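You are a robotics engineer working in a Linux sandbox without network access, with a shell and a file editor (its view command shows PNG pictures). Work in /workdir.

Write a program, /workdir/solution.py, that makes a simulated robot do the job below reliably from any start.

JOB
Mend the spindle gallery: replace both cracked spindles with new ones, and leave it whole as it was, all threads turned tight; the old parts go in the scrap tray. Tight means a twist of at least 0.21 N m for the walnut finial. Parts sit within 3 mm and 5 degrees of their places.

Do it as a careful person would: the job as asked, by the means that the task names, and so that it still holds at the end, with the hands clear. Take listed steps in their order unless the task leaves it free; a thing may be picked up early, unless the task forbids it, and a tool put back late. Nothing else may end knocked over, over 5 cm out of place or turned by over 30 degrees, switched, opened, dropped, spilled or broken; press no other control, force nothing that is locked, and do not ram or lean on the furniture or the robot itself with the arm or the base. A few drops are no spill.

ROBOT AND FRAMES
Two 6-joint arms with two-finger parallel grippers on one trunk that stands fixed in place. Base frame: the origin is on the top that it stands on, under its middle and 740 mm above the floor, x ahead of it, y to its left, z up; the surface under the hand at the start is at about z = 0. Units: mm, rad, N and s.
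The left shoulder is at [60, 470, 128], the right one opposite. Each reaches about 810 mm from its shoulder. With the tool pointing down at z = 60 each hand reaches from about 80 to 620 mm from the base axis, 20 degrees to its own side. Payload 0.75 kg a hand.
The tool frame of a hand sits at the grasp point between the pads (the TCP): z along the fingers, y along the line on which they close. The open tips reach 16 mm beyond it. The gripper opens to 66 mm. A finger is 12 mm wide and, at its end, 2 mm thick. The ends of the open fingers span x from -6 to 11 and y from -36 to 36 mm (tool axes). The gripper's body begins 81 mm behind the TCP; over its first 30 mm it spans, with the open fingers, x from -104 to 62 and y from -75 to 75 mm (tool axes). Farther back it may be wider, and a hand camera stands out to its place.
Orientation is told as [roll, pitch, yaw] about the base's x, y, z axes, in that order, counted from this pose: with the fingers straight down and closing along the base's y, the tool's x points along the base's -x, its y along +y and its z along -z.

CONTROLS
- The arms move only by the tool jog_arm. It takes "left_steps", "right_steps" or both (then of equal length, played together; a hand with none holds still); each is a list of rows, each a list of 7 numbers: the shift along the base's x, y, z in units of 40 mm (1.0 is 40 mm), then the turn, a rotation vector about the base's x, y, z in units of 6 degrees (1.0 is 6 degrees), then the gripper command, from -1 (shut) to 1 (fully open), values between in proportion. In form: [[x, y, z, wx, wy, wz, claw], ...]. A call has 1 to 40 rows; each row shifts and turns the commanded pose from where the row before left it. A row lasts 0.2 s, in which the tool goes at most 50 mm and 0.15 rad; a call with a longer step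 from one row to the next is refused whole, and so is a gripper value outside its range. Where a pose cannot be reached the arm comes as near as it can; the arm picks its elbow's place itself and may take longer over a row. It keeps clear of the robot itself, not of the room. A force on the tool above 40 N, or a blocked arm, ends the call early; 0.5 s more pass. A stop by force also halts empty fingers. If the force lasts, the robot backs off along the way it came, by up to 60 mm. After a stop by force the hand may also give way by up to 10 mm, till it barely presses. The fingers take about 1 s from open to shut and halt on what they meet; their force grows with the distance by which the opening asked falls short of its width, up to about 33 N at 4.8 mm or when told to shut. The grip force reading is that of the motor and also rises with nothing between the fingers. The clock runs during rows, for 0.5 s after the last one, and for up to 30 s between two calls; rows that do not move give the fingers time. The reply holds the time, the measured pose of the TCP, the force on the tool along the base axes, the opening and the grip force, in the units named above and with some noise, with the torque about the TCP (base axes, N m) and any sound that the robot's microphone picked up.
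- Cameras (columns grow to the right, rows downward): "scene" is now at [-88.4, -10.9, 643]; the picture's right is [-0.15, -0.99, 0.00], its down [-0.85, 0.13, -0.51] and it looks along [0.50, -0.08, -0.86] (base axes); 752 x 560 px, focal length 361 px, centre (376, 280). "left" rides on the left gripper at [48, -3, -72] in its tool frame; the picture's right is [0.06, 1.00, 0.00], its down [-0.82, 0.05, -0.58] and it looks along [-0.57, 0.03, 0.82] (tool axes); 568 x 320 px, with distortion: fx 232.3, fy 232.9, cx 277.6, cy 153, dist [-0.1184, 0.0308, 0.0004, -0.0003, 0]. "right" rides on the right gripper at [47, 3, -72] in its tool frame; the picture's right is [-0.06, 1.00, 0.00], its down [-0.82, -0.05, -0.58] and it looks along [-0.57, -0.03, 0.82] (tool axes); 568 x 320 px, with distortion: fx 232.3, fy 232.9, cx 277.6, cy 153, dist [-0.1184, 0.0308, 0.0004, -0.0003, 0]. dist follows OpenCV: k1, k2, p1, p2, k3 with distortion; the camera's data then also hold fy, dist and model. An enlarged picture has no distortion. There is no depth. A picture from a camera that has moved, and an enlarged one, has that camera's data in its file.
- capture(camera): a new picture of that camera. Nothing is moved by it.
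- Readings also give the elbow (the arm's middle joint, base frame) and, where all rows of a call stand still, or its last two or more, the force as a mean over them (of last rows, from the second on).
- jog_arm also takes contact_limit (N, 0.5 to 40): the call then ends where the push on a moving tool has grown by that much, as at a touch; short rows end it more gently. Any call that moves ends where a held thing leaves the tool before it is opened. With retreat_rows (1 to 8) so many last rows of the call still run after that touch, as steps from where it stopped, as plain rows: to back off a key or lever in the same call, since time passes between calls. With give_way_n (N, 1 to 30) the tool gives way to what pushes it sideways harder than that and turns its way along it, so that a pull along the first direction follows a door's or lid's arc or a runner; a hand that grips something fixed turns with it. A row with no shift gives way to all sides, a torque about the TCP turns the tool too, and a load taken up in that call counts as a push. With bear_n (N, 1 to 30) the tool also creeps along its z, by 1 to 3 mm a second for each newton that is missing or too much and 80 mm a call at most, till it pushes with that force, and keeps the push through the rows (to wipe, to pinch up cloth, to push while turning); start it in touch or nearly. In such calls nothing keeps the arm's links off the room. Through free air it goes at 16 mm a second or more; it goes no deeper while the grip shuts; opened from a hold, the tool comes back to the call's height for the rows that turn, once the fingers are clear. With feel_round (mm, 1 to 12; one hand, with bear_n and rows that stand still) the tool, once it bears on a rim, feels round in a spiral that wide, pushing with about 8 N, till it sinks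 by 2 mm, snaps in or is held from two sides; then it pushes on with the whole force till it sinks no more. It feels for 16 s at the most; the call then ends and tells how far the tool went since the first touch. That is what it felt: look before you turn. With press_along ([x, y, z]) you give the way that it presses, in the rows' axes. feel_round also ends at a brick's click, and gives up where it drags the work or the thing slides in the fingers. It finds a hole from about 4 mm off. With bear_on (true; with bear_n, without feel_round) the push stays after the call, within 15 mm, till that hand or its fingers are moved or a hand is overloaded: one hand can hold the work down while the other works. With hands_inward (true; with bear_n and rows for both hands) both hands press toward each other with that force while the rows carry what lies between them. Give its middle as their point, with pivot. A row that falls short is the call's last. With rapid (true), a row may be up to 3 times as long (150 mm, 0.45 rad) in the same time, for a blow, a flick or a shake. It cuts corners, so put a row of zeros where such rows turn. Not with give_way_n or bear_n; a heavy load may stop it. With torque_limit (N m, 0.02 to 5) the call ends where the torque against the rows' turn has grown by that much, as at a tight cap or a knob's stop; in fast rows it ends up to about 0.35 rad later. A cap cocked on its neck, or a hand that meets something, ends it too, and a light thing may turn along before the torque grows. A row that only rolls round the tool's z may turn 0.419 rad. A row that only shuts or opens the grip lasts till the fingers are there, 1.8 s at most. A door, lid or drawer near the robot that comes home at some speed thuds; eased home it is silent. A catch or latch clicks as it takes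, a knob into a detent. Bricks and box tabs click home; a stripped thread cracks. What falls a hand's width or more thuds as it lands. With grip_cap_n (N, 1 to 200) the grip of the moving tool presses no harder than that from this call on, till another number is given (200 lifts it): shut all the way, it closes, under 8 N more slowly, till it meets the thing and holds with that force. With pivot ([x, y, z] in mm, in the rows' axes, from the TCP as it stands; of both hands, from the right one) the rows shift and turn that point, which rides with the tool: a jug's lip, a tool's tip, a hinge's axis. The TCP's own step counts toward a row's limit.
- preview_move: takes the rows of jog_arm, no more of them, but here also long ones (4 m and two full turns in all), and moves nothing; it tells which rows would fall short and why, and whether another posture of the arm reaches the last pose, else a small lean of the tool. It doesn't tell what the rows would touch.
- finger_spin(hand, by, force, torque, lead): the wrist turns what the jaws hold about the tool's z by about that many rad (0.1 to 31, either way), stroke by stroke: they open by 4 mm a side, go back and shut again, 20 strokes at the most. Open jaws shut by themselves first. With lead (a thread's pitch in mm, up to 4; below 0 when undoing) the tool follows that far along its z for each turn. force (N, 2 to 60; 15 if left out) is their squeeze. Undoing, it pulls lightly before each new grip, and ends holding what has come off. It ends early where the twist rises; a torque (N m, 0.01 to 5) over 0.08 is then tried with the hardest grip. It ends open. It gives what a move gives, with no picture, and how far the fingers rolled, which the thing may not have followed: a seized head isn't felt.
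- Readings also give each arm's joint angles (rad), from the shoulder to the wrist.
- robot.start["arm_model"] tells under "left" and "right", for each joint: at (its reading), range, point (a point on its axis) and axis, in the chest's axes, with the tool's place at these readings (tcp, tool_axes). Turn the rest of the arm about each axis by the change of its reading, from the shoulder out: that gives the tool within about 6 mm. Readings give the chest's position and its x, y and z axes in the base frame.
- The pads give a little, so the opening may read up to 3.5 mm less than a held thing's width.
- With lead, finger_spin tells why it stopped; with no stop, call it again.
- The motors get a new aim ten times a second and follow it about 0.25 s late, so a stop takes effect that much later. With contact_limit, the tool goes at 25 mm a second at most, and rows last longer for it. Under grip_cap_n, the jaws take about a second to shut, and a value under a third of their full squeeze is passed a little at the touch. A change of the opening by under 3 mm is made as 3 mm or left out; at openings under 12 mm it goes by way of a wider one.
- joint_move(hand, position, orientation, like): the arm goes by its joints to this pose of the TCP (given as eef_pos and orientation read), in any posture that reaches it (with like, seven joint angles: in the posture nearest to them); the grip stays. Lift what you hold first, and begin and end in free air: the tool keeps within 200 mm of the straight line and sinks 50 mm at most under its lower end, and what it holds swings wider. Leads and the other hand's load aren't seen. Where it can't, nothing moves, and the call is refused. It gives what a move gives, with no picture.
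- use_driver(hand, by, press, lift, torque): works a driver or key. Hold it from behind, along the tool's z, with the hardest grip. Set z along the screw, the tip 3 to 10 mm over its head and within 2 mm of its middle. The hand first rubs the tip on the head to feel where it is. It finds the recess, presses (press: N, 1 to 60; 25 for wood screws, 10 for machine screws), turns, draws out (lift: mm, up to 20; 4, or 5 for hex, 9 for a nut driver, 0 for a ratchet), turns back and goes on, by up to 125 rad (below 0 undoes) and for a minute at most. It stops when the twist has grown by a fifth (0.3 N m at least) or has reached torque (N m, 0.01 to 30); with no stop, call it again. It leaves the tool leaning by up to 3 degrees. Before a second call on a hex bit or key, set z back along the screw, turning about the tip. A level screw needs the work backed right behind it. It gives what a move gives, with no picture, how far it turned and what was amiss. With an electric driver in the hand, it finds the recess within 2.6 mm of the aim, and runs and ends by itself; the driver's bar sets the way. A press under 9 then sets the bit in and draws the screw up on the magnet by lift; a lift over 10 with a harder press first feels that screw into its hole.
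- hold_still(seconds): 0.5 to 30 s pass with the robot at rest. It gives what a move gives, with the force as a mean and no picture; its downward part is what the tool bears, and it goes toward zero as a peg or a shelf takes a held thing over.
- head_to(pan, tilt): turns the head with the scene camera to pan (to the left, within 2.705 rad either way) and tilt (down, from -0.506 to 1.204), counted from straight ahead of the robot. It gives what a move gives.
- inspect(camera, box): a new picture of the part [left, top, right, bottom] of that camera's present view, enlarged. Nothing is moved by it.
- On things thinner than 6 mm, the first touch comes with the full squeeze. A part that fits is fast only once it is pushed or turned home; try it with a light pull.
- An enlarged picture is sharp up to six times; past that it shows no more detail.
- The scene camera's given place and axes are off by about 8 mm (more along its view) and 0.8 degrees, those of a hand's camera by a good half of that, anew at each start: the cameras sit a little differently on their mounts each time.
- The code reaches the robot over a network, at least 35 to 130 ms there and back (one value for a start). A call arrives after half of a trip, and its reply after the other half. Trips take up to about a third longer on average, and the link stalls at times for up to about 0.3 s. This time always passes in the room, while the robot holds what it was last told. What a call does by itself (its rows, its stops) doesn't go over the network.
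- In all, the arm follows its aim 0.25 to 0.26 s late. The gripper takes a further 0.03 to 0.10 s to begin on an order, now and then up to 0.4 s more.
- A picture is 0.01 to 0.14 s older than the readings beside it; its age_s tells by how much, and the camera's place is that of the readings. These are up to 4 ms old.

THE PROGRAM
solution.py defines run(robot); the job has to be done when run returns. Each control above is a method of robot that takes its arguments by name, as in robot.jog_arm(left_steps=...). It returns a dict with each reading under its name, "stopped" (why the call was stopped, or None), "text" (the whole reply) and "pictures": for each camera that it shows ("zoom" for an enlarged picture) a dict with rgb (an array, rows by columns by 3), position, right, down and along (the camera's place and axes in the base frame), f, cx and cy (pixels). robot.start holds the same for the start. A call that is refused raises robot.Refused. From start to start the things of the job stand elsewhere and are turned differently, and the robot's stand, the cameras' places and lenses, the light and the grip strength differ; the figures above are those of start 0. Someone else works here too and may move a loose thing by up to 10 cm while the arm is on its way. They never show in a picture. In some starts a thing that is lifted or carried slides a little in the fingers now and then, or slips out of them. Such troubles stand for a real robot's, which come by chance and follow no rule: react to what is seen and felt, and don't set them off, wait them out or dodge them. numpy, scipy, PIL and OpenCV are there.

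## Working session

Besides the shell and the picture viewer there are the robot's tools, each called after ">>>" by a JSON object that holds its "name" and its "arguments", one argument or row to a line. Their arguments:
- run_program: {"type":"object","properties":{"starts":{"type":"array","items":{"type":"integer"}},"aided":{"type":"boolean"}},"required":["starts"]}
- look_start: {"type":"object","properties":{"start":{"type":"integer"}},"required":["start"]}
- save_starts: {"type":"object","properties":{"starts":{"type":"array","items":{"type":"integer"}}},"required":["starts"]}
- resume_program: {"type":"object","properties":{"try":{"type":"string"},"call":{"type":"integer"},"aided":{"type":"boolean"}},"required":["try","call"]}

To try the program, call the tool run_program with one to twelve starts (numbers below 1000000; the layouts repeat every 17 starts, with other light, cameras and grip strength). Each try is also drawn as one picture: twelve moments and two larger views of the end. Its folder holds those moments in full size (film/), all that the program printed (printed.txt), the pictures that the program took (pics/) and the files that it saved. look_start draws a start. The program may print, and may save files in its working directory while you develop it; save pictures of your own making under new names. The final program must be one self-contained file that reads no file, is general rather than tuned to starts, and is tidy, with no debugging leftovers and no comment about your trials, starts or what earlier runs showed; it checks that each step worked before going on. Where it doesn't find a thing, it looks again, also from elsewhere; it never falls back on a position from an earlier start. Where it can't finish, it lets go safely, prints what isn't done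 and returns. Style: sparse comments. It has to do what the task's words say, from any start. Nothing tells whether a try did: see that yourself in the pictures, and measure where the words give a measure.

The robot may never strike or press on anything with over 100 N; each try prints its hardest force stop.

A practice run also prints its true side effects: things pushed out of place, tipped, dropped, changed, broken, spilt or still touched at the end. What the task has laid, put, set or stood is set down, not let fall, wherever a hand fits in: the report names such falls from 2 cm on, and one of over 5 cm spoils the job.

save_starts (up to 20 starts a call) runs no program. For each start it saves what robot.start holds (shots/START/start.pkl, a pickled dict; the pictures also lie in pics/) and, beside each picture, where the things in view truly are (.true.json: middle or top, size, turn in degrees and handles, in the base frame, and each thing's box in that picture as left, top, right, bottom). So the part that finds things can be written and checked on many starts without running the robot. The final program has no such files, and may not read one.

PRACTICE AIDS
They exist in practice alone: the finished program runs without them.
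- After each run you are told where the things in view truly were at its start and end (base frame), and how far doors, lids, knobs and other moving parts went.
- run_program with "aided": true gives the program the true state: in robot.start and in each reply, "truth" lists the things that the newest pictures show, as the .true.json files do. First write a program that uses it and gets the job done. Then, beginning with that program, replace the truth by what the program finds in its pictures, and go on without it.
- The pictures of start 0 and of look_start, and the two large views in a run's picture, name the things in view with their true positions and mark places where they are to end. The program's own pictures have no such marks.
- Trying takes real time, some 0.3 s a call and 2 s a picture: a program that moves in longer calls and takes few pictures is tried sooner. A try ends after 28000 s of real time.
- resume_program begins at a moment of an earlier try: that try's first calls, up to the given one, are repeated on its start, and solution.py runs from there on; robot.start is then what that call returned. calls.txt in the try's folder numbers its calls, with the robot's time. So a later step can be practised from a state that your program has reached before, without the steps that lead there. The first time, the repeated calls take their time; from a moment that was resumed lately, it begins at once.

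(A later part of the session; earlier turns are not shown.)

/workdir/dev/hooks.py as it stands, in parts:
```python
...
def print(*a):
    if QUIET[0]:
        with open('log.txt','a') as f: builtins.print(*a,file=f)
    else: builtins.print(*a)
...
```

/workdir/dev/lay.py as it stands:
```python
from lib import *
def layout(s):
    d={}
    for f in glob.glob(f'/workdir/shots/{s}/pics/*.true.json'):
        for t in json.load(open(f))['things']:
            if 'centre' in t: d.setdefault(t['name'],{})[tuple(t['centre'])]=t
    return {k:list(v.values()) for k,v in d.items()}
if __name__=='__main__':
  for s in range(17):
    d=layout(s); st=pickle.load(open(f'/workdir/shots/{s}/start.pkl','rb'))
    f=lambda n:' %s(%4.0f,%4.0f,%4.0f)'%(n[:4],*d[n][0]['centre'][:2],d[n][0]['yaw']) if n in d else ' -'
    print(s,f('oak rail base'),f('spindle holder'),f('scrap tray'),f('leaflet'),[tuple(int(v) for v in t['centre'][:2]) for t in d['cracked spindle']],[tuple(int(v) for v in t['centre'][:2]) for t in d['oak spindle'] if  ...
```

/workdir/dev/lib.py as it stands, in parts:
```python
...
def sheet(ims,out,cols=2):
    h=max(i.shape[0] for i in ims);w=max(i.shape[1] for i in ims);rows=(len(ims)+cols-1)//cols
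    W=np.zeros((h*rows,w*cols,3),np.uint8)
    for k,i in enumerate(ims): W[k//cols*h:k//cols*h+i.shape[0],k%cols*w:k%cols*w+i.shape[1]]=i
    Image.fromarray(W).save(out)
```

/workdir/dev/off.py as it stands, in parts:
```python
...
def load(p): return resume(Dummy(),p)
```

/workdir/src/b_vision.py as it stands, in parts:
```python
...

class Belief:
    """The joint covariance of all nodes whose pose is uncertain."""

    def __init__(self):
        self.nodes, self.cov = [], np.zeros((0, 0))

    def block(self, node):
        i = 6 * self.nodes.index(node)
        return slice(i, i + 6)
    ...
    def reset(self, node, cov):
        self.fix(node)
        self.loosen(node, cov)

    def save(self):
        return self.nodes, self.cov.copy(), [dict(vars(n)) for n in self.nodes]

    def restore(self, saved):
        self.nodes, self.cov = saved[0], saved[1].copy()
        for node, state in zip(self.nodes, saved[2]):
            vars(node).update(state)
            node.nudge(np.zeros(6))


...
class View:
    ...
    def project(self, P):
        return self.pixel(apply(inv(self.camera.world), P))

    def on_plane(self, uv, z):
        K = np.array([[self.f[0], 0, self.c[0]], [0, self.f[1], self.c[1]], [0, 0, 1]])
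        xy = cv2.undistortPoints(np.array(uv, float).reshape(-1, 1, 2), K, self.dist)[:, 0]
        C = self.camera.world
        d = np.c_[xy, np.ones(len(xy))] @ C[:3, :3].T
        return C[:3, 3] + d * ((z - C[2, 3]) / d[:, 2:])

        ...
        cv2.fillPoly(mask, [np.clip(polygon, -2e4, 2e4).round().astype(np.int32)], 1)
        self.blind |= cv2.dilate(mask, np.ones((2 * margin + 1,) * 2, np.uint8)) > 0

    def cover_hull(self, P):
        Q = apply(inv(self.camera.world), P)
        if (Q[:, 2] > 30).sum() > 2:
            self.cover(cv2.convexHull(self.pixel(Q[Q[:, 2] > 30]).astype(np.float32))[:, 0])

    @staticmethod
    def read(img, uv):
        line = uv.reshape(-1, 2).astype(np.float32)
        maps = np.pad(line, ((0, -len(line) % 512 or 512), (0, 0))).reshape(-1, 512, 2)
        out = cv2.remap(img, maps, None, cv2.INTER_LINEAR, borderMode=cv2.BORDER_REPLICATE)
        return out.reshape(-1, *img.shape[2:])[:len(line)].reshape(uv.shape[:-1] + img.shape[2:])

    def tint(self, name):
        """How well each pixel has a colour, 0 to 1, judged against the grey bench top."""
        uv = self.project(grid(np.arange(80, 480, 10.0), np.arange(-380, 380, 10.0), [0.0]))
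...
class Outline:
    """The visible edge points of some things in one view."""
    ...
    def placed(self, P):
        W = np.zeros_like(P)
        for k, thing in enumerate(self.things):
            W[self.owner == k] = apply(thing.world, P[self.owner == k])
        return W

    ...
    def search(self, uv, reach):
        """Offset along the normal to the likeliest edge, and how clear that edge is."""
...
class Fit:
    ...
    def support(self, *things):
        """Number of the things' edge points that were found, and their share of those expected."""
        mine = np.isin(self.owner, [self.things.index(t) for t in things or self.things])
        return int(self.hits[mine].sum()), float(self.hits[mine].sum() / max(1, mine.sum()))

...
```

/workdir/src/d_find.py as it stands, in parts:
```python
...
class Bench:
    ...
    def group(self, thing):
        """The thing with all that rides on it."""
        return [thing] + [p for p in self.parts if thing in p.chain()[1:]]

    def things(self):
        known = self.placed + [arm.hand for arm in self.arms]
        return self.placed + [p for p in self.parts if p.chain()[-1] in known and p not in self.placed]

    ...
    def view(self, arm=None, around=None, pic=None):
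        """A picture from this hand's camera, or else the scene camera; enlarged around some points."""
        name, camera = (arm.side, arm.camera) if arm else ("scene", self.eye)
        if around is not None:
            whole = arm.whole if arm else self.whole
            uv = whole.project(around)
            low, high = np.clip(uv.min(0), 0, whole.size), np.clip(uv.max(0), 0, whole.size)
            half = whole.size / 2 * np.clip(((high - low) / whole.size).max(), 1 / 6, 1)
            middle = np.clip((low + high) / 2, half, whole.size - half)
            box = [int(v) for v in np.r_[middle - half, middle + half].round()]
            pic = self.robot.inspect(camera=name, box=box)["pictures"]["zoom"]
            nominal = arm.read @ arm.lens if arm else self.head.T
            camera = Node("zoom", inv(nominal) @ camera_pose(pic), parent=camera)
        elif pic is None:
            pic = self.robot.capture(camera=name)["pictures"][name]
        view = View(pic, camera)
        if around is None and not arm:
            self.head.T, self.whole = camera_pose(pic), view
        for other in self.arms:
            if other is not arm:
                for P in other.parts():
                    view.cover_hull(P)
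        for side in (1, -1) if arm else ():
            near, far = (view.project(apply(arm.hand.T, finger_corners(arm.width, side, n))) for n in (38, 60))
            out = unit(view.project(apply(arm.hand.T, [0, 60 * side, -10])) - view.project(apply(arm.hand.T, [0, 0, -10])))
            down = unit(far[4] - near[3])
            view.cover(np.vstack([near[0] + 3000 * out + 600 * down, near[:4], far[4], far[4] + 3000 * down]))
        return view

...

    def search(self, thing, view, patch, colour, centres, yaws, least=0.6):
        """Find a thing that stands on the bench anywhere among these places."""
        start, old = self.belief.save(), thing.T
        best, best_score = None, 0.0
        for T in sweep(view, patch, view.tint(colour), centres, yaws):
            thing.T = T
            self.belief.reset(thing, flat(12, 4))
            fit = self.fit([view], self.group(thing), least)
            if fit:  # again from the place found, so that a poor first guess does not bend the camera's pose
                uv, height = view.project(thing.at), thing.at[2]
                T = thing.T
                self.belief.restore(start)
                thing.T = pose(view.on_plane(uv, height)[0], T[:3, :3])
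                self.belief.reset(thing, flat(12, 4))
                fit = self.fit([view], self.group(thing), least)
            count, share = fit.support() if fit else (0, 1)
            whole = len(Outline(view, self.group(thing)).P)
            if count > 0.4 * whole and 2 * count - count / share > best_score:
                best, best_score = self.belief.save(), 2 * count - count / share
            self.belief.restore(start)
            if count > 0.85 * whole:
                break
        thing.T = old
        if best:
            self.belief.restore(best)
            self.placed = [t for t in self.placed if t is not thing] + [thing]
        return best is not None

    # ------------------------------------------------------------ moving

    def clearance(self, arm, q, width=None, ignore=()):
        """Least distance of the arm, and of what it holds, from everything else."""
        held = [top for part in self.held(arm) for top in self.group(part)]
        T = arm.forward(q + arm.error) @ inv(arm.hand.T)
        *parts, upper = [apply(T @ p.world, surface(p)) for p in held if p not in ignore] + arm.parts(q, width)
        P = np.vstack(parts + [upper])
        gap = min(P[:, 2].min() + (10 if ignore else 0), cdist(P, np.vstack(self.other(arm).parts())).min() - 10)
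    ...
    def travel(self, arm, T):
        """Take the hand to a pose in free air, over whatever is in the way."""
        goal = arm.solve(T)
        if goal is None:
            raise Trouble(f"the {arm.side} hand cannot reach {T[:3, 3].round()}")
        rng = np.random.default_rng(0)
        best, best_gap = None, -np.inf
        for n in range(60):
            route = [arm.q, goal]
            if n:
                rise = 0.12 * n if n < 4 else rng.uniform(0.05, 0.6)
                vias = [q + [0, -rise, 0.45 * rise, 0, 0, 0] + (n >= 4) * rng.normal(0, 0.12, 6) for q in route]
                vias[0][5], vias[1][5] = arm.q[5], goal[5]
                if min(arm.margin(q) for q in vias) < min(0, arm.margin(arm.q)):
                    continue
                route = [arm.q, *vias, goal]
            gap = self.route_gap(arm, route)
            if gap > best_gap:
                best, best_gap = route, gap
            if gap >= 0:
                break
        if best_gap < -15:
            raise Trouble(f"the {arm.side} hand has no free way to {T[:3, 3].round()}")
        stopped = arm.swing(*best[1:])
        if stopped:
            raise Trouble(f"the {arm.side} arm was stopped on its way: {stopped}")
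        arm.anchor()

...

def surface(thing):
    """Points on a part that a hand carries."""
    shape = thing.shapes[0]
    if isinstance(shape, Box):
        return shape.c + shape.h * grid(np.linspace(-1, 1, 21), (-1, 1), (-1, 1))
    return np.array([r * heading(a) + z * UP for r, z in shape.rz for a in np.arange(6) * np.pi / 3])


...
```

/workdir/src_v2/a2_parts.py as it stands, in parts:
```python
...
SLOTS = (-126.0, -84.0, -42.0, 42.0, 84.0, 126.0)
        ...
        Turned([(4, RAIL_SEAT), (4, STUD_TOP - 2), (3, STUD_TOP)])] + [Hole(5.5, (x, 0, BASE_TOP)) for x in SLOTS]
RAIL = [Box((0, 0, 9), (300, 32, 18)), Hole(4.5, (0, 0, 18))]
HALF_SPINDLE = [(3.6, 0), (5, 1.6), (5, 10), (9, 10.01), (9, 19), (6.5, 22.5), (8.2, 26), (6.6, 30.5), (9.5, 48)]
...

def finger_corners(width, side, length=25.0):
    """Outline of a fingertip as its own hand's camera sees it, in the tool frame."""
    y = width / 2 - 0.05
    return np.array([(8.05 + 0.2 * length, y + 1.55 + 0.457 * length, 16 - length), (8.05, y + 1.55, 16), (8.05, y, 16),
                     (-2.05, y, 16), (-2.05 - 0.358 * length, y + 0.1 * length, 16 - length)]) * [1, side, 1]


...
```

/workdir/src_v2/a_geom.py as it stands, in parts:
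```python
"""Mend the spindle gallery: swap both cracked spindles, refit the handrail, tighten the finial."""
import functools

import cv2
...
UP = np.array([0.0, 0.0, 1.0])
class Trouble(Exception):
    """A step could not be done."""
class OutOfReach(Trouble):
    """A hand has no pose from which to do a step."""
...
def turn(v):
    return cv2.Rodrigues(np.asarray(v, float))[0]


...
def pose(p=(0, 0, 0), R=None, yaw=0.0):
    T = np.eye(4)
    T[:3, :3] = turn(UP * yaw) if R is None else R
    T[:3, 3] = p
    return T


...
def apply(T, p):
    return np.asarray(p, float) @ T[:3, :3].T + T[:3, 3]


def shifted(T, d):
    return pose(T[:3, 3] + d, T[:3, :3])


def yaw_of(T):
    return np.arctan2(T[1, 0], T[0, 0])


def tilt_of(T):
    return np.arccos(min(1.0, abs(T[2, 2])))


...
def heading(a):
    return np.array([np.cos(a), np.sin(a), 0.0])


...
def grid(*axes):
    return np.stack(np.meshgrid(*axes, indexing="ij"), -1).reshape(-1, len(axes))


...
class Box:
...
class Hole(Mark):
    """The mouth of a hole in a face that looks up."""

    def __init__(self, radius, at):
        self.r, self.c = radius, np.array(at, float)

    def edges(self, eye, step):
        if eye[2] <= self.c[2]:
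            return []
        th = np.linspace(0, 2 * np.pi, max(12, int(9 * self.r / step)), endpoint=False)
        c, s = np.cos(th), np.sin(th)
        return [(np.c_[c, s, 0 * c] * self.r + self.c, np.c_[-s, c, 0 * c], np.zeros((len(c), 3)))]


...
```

```bash
cd /workdir; python3 dev/lay.py 2>/dev/null | cut -c1-260; grep -h "pull " runs/048_*/log.txt | grep -v STEP | cut -c1-120
```

```text
0  oak ( 258, -34, -51)  spin( 274, 207, -90)  scra( 319,-339,-102)  leaf( 571,  58,-106) [(205, 31), (284, -66)] [(205, 232), (205, 182)] [] [ 60. 470.   0.]
1  oak ( 323, -38,-128)  spin( 344, 256, -99)  scra( 300,-309,-120)  leaf( 621,  -6, -88) [(375, 29), (297, -71)] [(280, 292), (272, 243)] [] [ 60. 470.   0.]
2  oak ( 260,   6,-104)  spin( 261, 300, -64)  scra( 202,-301, -97)  leaf( 538, -33, -81) [(280, 87), (250, -35)] [(188, 293), (209, 248)] [] [ 60. 470.   0.]
3  oak ( 284,  63, -62)  spin( 206, 330, -82)  scra( 228,-263,-112)  leaf( 525,  -5, -88) [(245, 137), (304, 26)] [(134, 346), (140, 296)] [] [ 60. 470.   0.]
4  oak ( 196,  45, -78)  spin( 212, 333, -82)  scra( 157,-280,-128)  leaf( 451,  20, -86) [(178, 127), (205, 4)] [(141, 349), (147, 299)] ['walnut brace'] [ 60. 470.   0.]
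5  oak ( 353,  62, -54)  spin( 343, 318, -94)  scra( 218,-299,-106)  leaf( 614,  58, -89) [(303, 130), (378, 28)] [(276, 348), (273, 298)] [] [ 60. 470.   0.]
6  oak ( 241, -19, -57)  spin( 237, 270, -67)  scra( 215,-306, -79)  leaf( 575, 121,-102) [(195, 51), (264, -54)] [(164, 265), (184, 219)] [] [ 60. 470.   0.]
7  oak ( 375,  41,-120)  spin( 268, 330, -54)  scra( 291,-245,  53)  leaf( 617,   8, -87) [(416, 114), (354, 4)] [(197, 309), (227, 269)] [] [ 60. 470.   0.]
8  oak ( 305,  18,-107)  spin( 382, 303,-122)  scra( 317,-309,-116)  leaf( 626, -54, -89) [(330, 98), (293, -22)] [(337, 361), (311, 318)] [] [ 60. 470.   0.]
9  oak ( 322, -38, -50)  spin( 300, 215,-107)  scra( 218,-316,-123)  leaf( 612, -28, -95) [(268, 27), (349, -70)] [(242, 259), (227, 212)] [] [ 60. 470.   0.]
10  oak ( 278, -22,-111)  spin( 203, 233, -76)  scra( 194,-283,-106)  leaf( 502, 106, -93) [(308, 57), (264, -61)] [(130, 240), (142, 191)] [] [ 60. 470.   0.]
11  oak ( 193, -35,-110)  spin( 285, 310, -54)  scra( 283,-315, -57)  leaf( 550,  91, -99) [(222, 44), (178, -74)] [(215, 290), (244, 249)] [] [ 60. 470.   0.]
12  oak ( 352,  71,-135)  spin( 230, 320,-123)  -  - [(411, 130), (322, 41)] [(186, 379), (159, 337)] ['walnut brace'] [ 60. 470.   0.]
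13  oak ( 236,  65,-162)  spin( 378, 314,-107)  scra( 268,-332, -72)  - [(316, 90)] [(319, 358), (305, 310)] ['walnut brace'] [ 60. 470.   0.]
14  oak ( 185,  26, -61)  spin( 278, 312,-119)  scra( 303,-334, -98)  leaf( 560, -13, -79) [(145, 100), (206, -10)] [(230, 367), (205, 324)] [] [ 60. 470.   0.]
15  oak ( 418,   9, -71)  spin( 259, 277, -62)  scra( 349,-312, -76)  leaf( 632,  58, -89) [(391, 89), (431, -30)] [(186, 267), (209, 222)] [] [ 60. 470.   0.]
16  oak ( 198,   6, -62)  spin( 313, 240, -98)  scra( 221,-312,-113)  leaf( 579,  -8, -88) [(158, 80), (218, -31)] [(248, 274), (241, 225)] [] [ 60. 470.   0.]
   pull 7.662330699675124 15.261654382853322 8.276554786505613 [349.65  70.3    0.61]
CHECKPOINT 133_pull call 133
CHECKPOINT 163_pull call 163
   pull 7.443315808877003 13.592228832042878 7.200602475764526 [234.27  65.61   0.55]
CHECKPOINT 141_pull call 141
CHECKPOINT 178_pull call 178
   pull 7.5111711759440425 15.081579312933968 8.62035078844022 [191.55  41.19   0.3 ]
CHECKPOINT 142_pull call 142
CHECKPOINT 176_pull call 176
   pull 7.529762315322245 14.715705120238738 8.016797102445821 [369.48  62.51   0.43]
CHECKPOINT 147_pull call 147
CHECKPOINT 183_pull call 183
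   pull 7.4120855620913915 15.298224059628183 8.88782994159331 [197.02  10.82   0.53]
CHECKPOINT 144_pull call 144
CHECKPOINT 176_pull call 176
   pull 7.191415602664648 12.452462096662913 5.812015570501757 [245.23 -39.37  -0.12]
CHECKPOINT 134_pull call 134
CHECKPOINT 166_pull call 166
   pull 7.273798618716029 13.673955932302022 7.500505931267952 [319.15 -42.22   0.54]
CHECKPOINT 146_pull call 146
CHECKPOINT 179_pull call 179
   pull 7.604441916618242 15.718433958618277 8.694524095737279 [255.38  13.92   0.44]
CHECKPOINT 130_pull call 130
CHECKPOINT 160_pull call 160
   pull 7.610385824544949 14.801956431180969 7.478817190728677 [282.73  61.59  -0.16]
CHECKPOINT 137_pull call 137
CHECKPOINT 176_pull call 176
   pull 7.4147803003877755 8.50860451941108 7.511149959104387 [192.87  44.44   5.69]
   pull 7.147110024274838 6.670127943979168 3.662377475031576 [192.16  44.74   3.78]
   pull 7.940416643917644 11.019165133453612 4.4718434575636365 [192.46  43.84   0.38]
CHECKPOINT 162_pull call 162
CHECKPOINT 196_pull call 196
   pull 7.4770573229265835 13.305102471577925 6.881426322713281 [353.76  69.52   0.6 ]
CHECKPOINT 138_pull call 138
CHECKPOINT 169_pull call 169
   pull 7.912183905427128 17.442178912264183 9.298127703669422 [193.44  15.37   0.42]
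CHECKPOINT 133_pull call 133
CHECKPOINT 166_pull call 166
```

```bash
cd /workdir/runs; ls 04[3-5]_start1016 04[3-5]_start1016/pics; ls | grep -c . ; ls | sed 's/_start.*//' | uniq -c | tail -8; cat /workdir/dev/x10.py; cat /workdir/dev/x9.py
```

```text
043_start1016:
calls.txt
ck_crash.pkl
film
film.png
log.txt
pics
printed.txt
solution.py

043_start1016/pics:
322_zoom.json
322_zoom.png
324_zoom.json
324_zoom.png
327_zoom.json
327_zoom.png
329_zoom.json
329_zoom.png
331_zoom.json
331_zoom.png
333_zoom.json
333_zoom.png
335_zoom.json
335_zoom.png
337_zoom.json
337_zoom.png

044_start1016:
calls.txt
film
film.png
log.txt
pics
printed.txt
solution.py

044_start1016/pics:
322_left.json
322_left.png

045_start1016:
calls.txt
film
film.png
log.txt
pics
printed.txt
solution.py

045_start1016/pics:
322_left.json
322_left.png
324_left.json
324_left.png
326_left.json
326_left.png
328_left.json
328_left.png
330_left.json
330_left.png
332_left.json
332_left.png
335_left.json
335_left.png
337_left.json
337_left.png
339_left.json
339_left.png
341_left.json
341_left.png
95
     12 039
      4 040
     12 041
     10 042
      1 043
      1 044
      1 045
     12 048

def run(robot):
    robot=Spy(robot); say(_short(robot.start,'left'))
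    for i in range(6):
        r=robot.capture(camera='left')
        r=robot.hold_still(seconds=0.5); say(_short(r,'left'),r['stopped'])
    for i in range(4):
        r=robot.jog_arm(left_steps=[[0,0,0.2,0,0,0,-1]]); say(_short(r,'left'),r['stopped'])
        r=robot.capture(camera='left')

def run(robot):
    robot=Spy(robot); b=Bench(robot); rng=np.random.default_rng(0); VERBOSE[0]=True
    b.placed=[b.stand]
    for a in b.arms: b.park(a)
    E={}
    def rep(tag): e=a.hand.at-T[:3,3]; E.setdefault(tag,[]).append(e); print('%-10s'%tag,e)
    for a,p in ((b.right,[258,-34,240]),(b.left,[200,200,220]),(b.right,[200,-250,100]),(b.left,[230,20,240]),(b.right,[350,-200,60]),(b.left,[340,200,190])):
        T=tool_pose(p,a.azimuth(p)); b.travel(a,T); rep('travel')
        for i,r in enumerate((25,25,8,8,0,0)):
            a.approach(T,rise=r); rep('appr%d_%d'%(r,i%2))
        for i in range(3):
            T=shifted(T,rng.normal(0,2,3)*[1,1,0]); a.move(T); rep('small')
            a.move(T); rep('again')
        T0=T
        for i in range(4):
            T=shifted(T0,UP*(-10 if i%2==0 else 0)); a.move(T,step=3); rep('vert')
        b.park(a)
    for k,v in E.items(): v=np.array(v); print('SUM',k,'lat rms %.2f max %.2f z rms %.2f'%(np.sqrt((v[:,:2]**2).sum(1).mean()),np.hypot(*v[:,:2].T).max(),np.sqrt((v[:,2]**2).mean())))
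```

```bash
cd /workdir/dev; python3 -c "
from lib import *
ims=[np.array(Image.open(f).convert('RGB')) for f in ['../runs/045_start1016/pics/322_left.png','../runs/045_start1016/pics/341_left.png']]
sheet(ims,'/tmp/s.png')"; head -3 ../runs/048_start2001/calls.txt | cut -c1-200; grep -m3 TRUE ../runs/041_start5/log.txt; python3 -c "
import json;print(json.load(open('/workdir/shots/2001/pics/000_scene.true.json'))['things'][:3])" | cut -c1-900
```

```text
1 3.7 s jog_arm
2 4.5 s joint_move
3 7.1 s jog_arm
[{'name': 'oak rail base', 'centre': [352.0, 71.0, 77.0], 'size': [300.0, 96.0, 154.0], 'yaw': -135.0, 'tilt': 0, 'foot_top_z': [0.0, 154.0], 'box': [350, 212, 444, 314]}, {'name': 'oak spindle', 'centre': [441.0, 160.0, 78.0], 'size': [19.0, 19.0, 116.0], 'yaw': -135.0, 'tilt': 0, 'foot_top_z': [20.0, 136.0], 'box': [362, 198, 370, 223]}, {'name': 'oak spindle', 'centre': [186.0, 379.0, 70.0], 'size': [19.0, 19.0, 116.0], 'yaw': -123.0, 'tilt': 0, 'foot_top_z': [12.0, 128.0], 'box': [218, 265, 240, 298]}]
```

View /tmp/s.png

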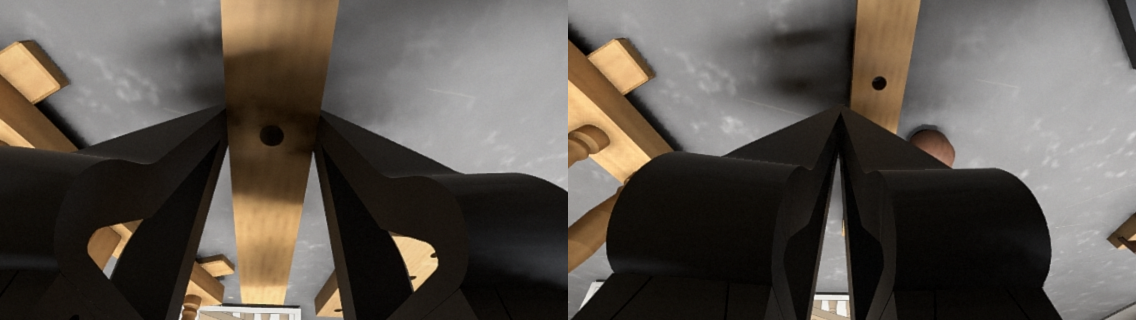

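```bash
cd /workdir; cp -r src src_v3; python3 - <<'EOF'
import re
def sub(f,a,b,n=1):
    s=open(f).read(); assert s.count(a)>=1,(f,a); assert n!=1 or s.count(a)==1,(f,a,s.count(a)); open(f,'w').write(s.replace(a,b))
g='src/a_geom.py'
sub(g,'import functools\n','import contextlib\nimport copy\nimport functools\nimport itertools\n')
sub(g,'''def yaw_of(T):''','''def about(p, v):
    """The motion that turns by the rotation vector v about the point p."""
    return pose(p, turn(v)) @ pose(-np.asarray(p, float))


def yaw_of(T):''')
sub(g,'''    return np.arccos(min(1.0, abs(T[2, 2])))
''','''    return np.arccos(np.clip(T[2, 2], -1, 1))


def lean_of(T):
    """How far a tool's z is from pointing straight down."""
    return np.pi - tilt_of(T)
''')
sub(g,'''    """The mouth of a hole in a face that looks up."""

    def __init__(self, radius, at):
        self.r, self.c = radius, np.array(at, float)

    def edges(self, eye, step):
        if eye[2] <= self.c[2]:''','''    """The mouth of a hole in a face that looks up (1) or down (-1)."""

    def __init__(self, radius, at, facing=1):
        self.r, self.c, self.facing = radius, np.array(at, float), facing

    def edges(self, eye, step):
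        if (eye[2] - self.c[2]) * self.facing <= 0:''')
p='src/a2_parts.py'
sub(p,'RAIL = [Box((0, 0, 9), (300, 32, 18)), Hole(4.5, (0, 0, 18))]','RAIL = [Box((0, 0, 9), (300, 32, 18)), Hole(4.5, (0, 0, 18)), Hole(4.5, (0, 0, 0), -1)]\nRAIL += [Hole(5.5, (x, 0, 0), -1) for x in SLOTS]')
sub(p,'''def finger_corners(''','''def surface(part):
    """Points on a part, in its own frame."""
    shape = part.shapes[0]
    if isinstance(shape, Box):
        return shape.c + shape.h * grid(np.linspace(-1, 1, 21), (-1, 1), (-1, 1))
    return np.array([r * heading(a) + z * UP for r, z in shape.rz for a in np.arange(8) * np.pi / 4])


def middle(part):
    return UP * {"handrail": 9.0, "spindle": 58.0, "finial": 16.5}[part.name]


def rolled(part, angle):
    """A part's own frame, rolled about the x axis through its middle."""
    return about(middle(part), [angle, 0, 0])


def on_bench(part, T):
    """T shifted so that the part's middle lies over the origin and its lowest point at z = 0."""
    return shifted(T, -apply(T, middle(part)) * [1, 1, 0] - UP * apply(T, surface(part))[:, 2].min())


def radius(thing):
    """A sphere of this size about the thing's origin holds it."""
    return {"spindle": 120, "finial": 40, "leaflet": 360}.get(thing.name, 180)


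def finger_corners(''')
v='src/b_vision.py'
sub(v,'''class Belief:''','''def hinged(cov, offset):
    """This covariance for a node whose origin lies that far from the point it turns about."""
    lever = np.eye(6)
    lever[:3, 3:] = np.cross(np.eye(3), offset).T
    return lever @ cov @ lever.T


class Belief:''')
sub(v,'''    @staticmethod
    def read(img, uv):''','''    def without(self, things):
        """The same view, blind to the edges of these things."""
        outline, mask = Outline(self, things, spacing=2.0), np.zeros(self.blind.shape, np.uint8)
        for u, v in self.project(outline.placed(outline.P)).round().astype(int):
            cv2.circle(mask, (int(u), int(v)), 2, 1, -1)
        view = copy.copy(self)
        view.blind, view._relief = self.blind | (mask > 0), {}
        return view

    @staticmethod
    def read(img, uv):''')
sub(v,'''            half = whole''','''            half = whole''') if False else None
d='src/d_find.py'
s=open(d).read()
s=s[:s.index('\n\ndef surface(thing):')]
a=s.index('    def search(self, thing, view'); b=s.index('    # ------------------------------------------------------------ moving')
s=s[:a]+'''    def best_fit(self, thing, views, poses, cov, least=0.6):
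        """Try a loose thing in each of these poses, and keep the one that the views bear out best, if any."""
        start, old = self.belief.save(), thing.T
        best, best_score = None, 0.0
        for T in poses:
            for _ in range(2):  # again from the place found, so that a poor guess does not bend the camera's pose
                thing.T = T
                self.belief.reset(thing, hinged(cov, -T[:3, :3] @ middle(thing)) if thing in self.parts else cov)
                fit = self.fit(views, self.group(thing), least)
                if not fit:
                    break
                found, uv, T = self.belief.save(), views[0].project(thing.at), thing.T
                self.belief.restore(start)
                T = pose(views[0].on_plane(uv, T[2, 3])[0], T[:3, :3])
            if fit:
                count, share = fit.support()
                whole = sum(len(Outline(view, self.group(thing)).P) for view in views)
                print("     guess", thing.name, thing.at, "%d %.2f %d" % (count, share, whole))  #D
                if count > 0.4 * whole and 2 * count - count / share > best_score:
                    best, best_score = found, 2 * count - count / share
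                if count > 0.85 * whole and thing not in self.parts:
                    break
        self.belief.restore(start)
        thing.T = old
        if best:
            self.belief.restore(best)
        return best is not None

'''+s[b:]
s=s.replace('''            half = whole.size / 2 * np.clip(((high - low) / whole.size).max(), 1 / 6, 1)
            middle = np.clip((low + high) / 2, half, whole.size - half)
            box = [int(v) for v in np.r_[middle - half, middle + half].round()]''','''            half = whole.size / 2 * np.clip(((high - low) / whole.size).max(), 1 / 6, 1)
            centre = np.clip((low + high) / 2, half, whole.size - half)
            box = [int(v) for v in np.r_[centre - half, centre + half].round()]''')
s=s.replace('''            raise Trouble(f"the {arm.side} hand cannot reach {T[:3, 3].round()}")
        rng''','''            raise OutOfReach(f"the {arm.side} hand cannot reach {T[:3, 3].round()}")
        rng''')
s=s.replace('''                vias[0][5], vias[1][5] = arm.q[5], goal[5]
''','''                for via, end in zip(vias, route):
                    backward = max(0.0, min(-0.4, end[1]) - via[1])
                    via[[1, 2, 5]] = via[1] + backward, via[2] - backward, end[5]
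''')
s=s.replace('''            raise Trouble(f"the {arm.side} hand has no free way''','''            raise OutOfReach(f"the {arm.side} hand has no free way''')
open(d,'w').write(s)
EOF
grep -n "tilt_of" src/*.py dev/hooks.py dev/sim.py
```

```text
src/a_geom.py:62:def tilt_of(T):
src/a_geom.py:68:    return np.pi - tilt_of(T)
src/f_job.py:261:            print("   lower", part.name, top, attempt, before, offset(), "tilt %.1f" % (tilt_of(part.world) / DEG))  #D
src/f_job.py:350:        print("   down", apply(inv(self.base.world), rail.at), wrap(yaw_of(rail.world) - yaw_of(self.base.world), np.pi) / DEG, tilt_of(rail.world) / DEG)  #D
src/f_job.py:475:        print("   in slot", apply(inv(self.base.world), part.at), tilt_of(part.world) / DEG)  #D
dev/hooks.py:48:    T=n.world; print('    est ',n.name,T[:3,3],'yaw %.1f tilt %.1f'%(yaw_of(T)/DEG,tilt_of(T)/DEG))
```

```bash
cd /workdir/runs; grep -h "  spares" 04[128]_*/log.txt | python3 -c "
import sys,re,numpy as np
A=np.array([sorted(map(float,re.findall(r'[\d.]+',l)))[::-1][:4] for l in sys.stdin]); print(len(A)); print(A.min(0),A.max(0),(A[:,1]-A[:,2]).min()); print(A[np.argsort(A[:,1]-A[:,2])[:5]])"; grep -h "warmth" 04[128]_*/log.txt | python3 -c "
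import sys,re,numpy as np
A=np.array([sorted(map(float,re.findall(r'-?[\d.]+',l))) for l in sys.stdin]); print(len(A)); print(A.min(0),A.max(0),(A[:,2]-A[:,1]).min(),(A[:,1]-A[:,0]).max(),np.diff(A[:,2:]).max())"; grep -h "carried" 04[128]_*/log.txt | cut -c1-100
```

```text
34
[0.3  0.23 0.02 0.01] [0.99 0.99 0.26 0.19] 0.03
[[0.3  0.23 0.2  0.13]
 [0.96 0.95 0.26 0.19]
 [0.94 0.94 0.21 0.16]
 [0.99 0.97 0.2  0.08]
 [0.96 0.84 0.05 0.04]]
33
[0.37 0.41 0.72 0.73 0.75 0.78] [0.71 0.71 1.   1.04 1.08 1.1 ] 0.21999999999999997 0.07999999999999996 0.09999999999999998
   carried [15. 10.  0.] [15.67  9.49  0.  ] -60.50354798050211
   carried [-40.  60.   0.] [-40.1   58.84   0.  ] -70.64484105449827
   carried [ 32.92 -49.51  -0.  ] [ 30.71 -50.14  -0.  ] -72.12450256875478
   carried [-15.  15.   0.] [-14.31  15.21   0.  ] -119.53410420198728
   carried [ 11.96 -28.51   0.  ] [ 12.69 -26.94   0.  ] -114.83727188994895
   carried [-45.  50.   0.] [-44.5   48.33  -0.  ] -70.93669279596557
   carried [ 45.99 -44.23  -0.  ] [ 44.82 -45.63  -0.  ] -74.23313803154885
```

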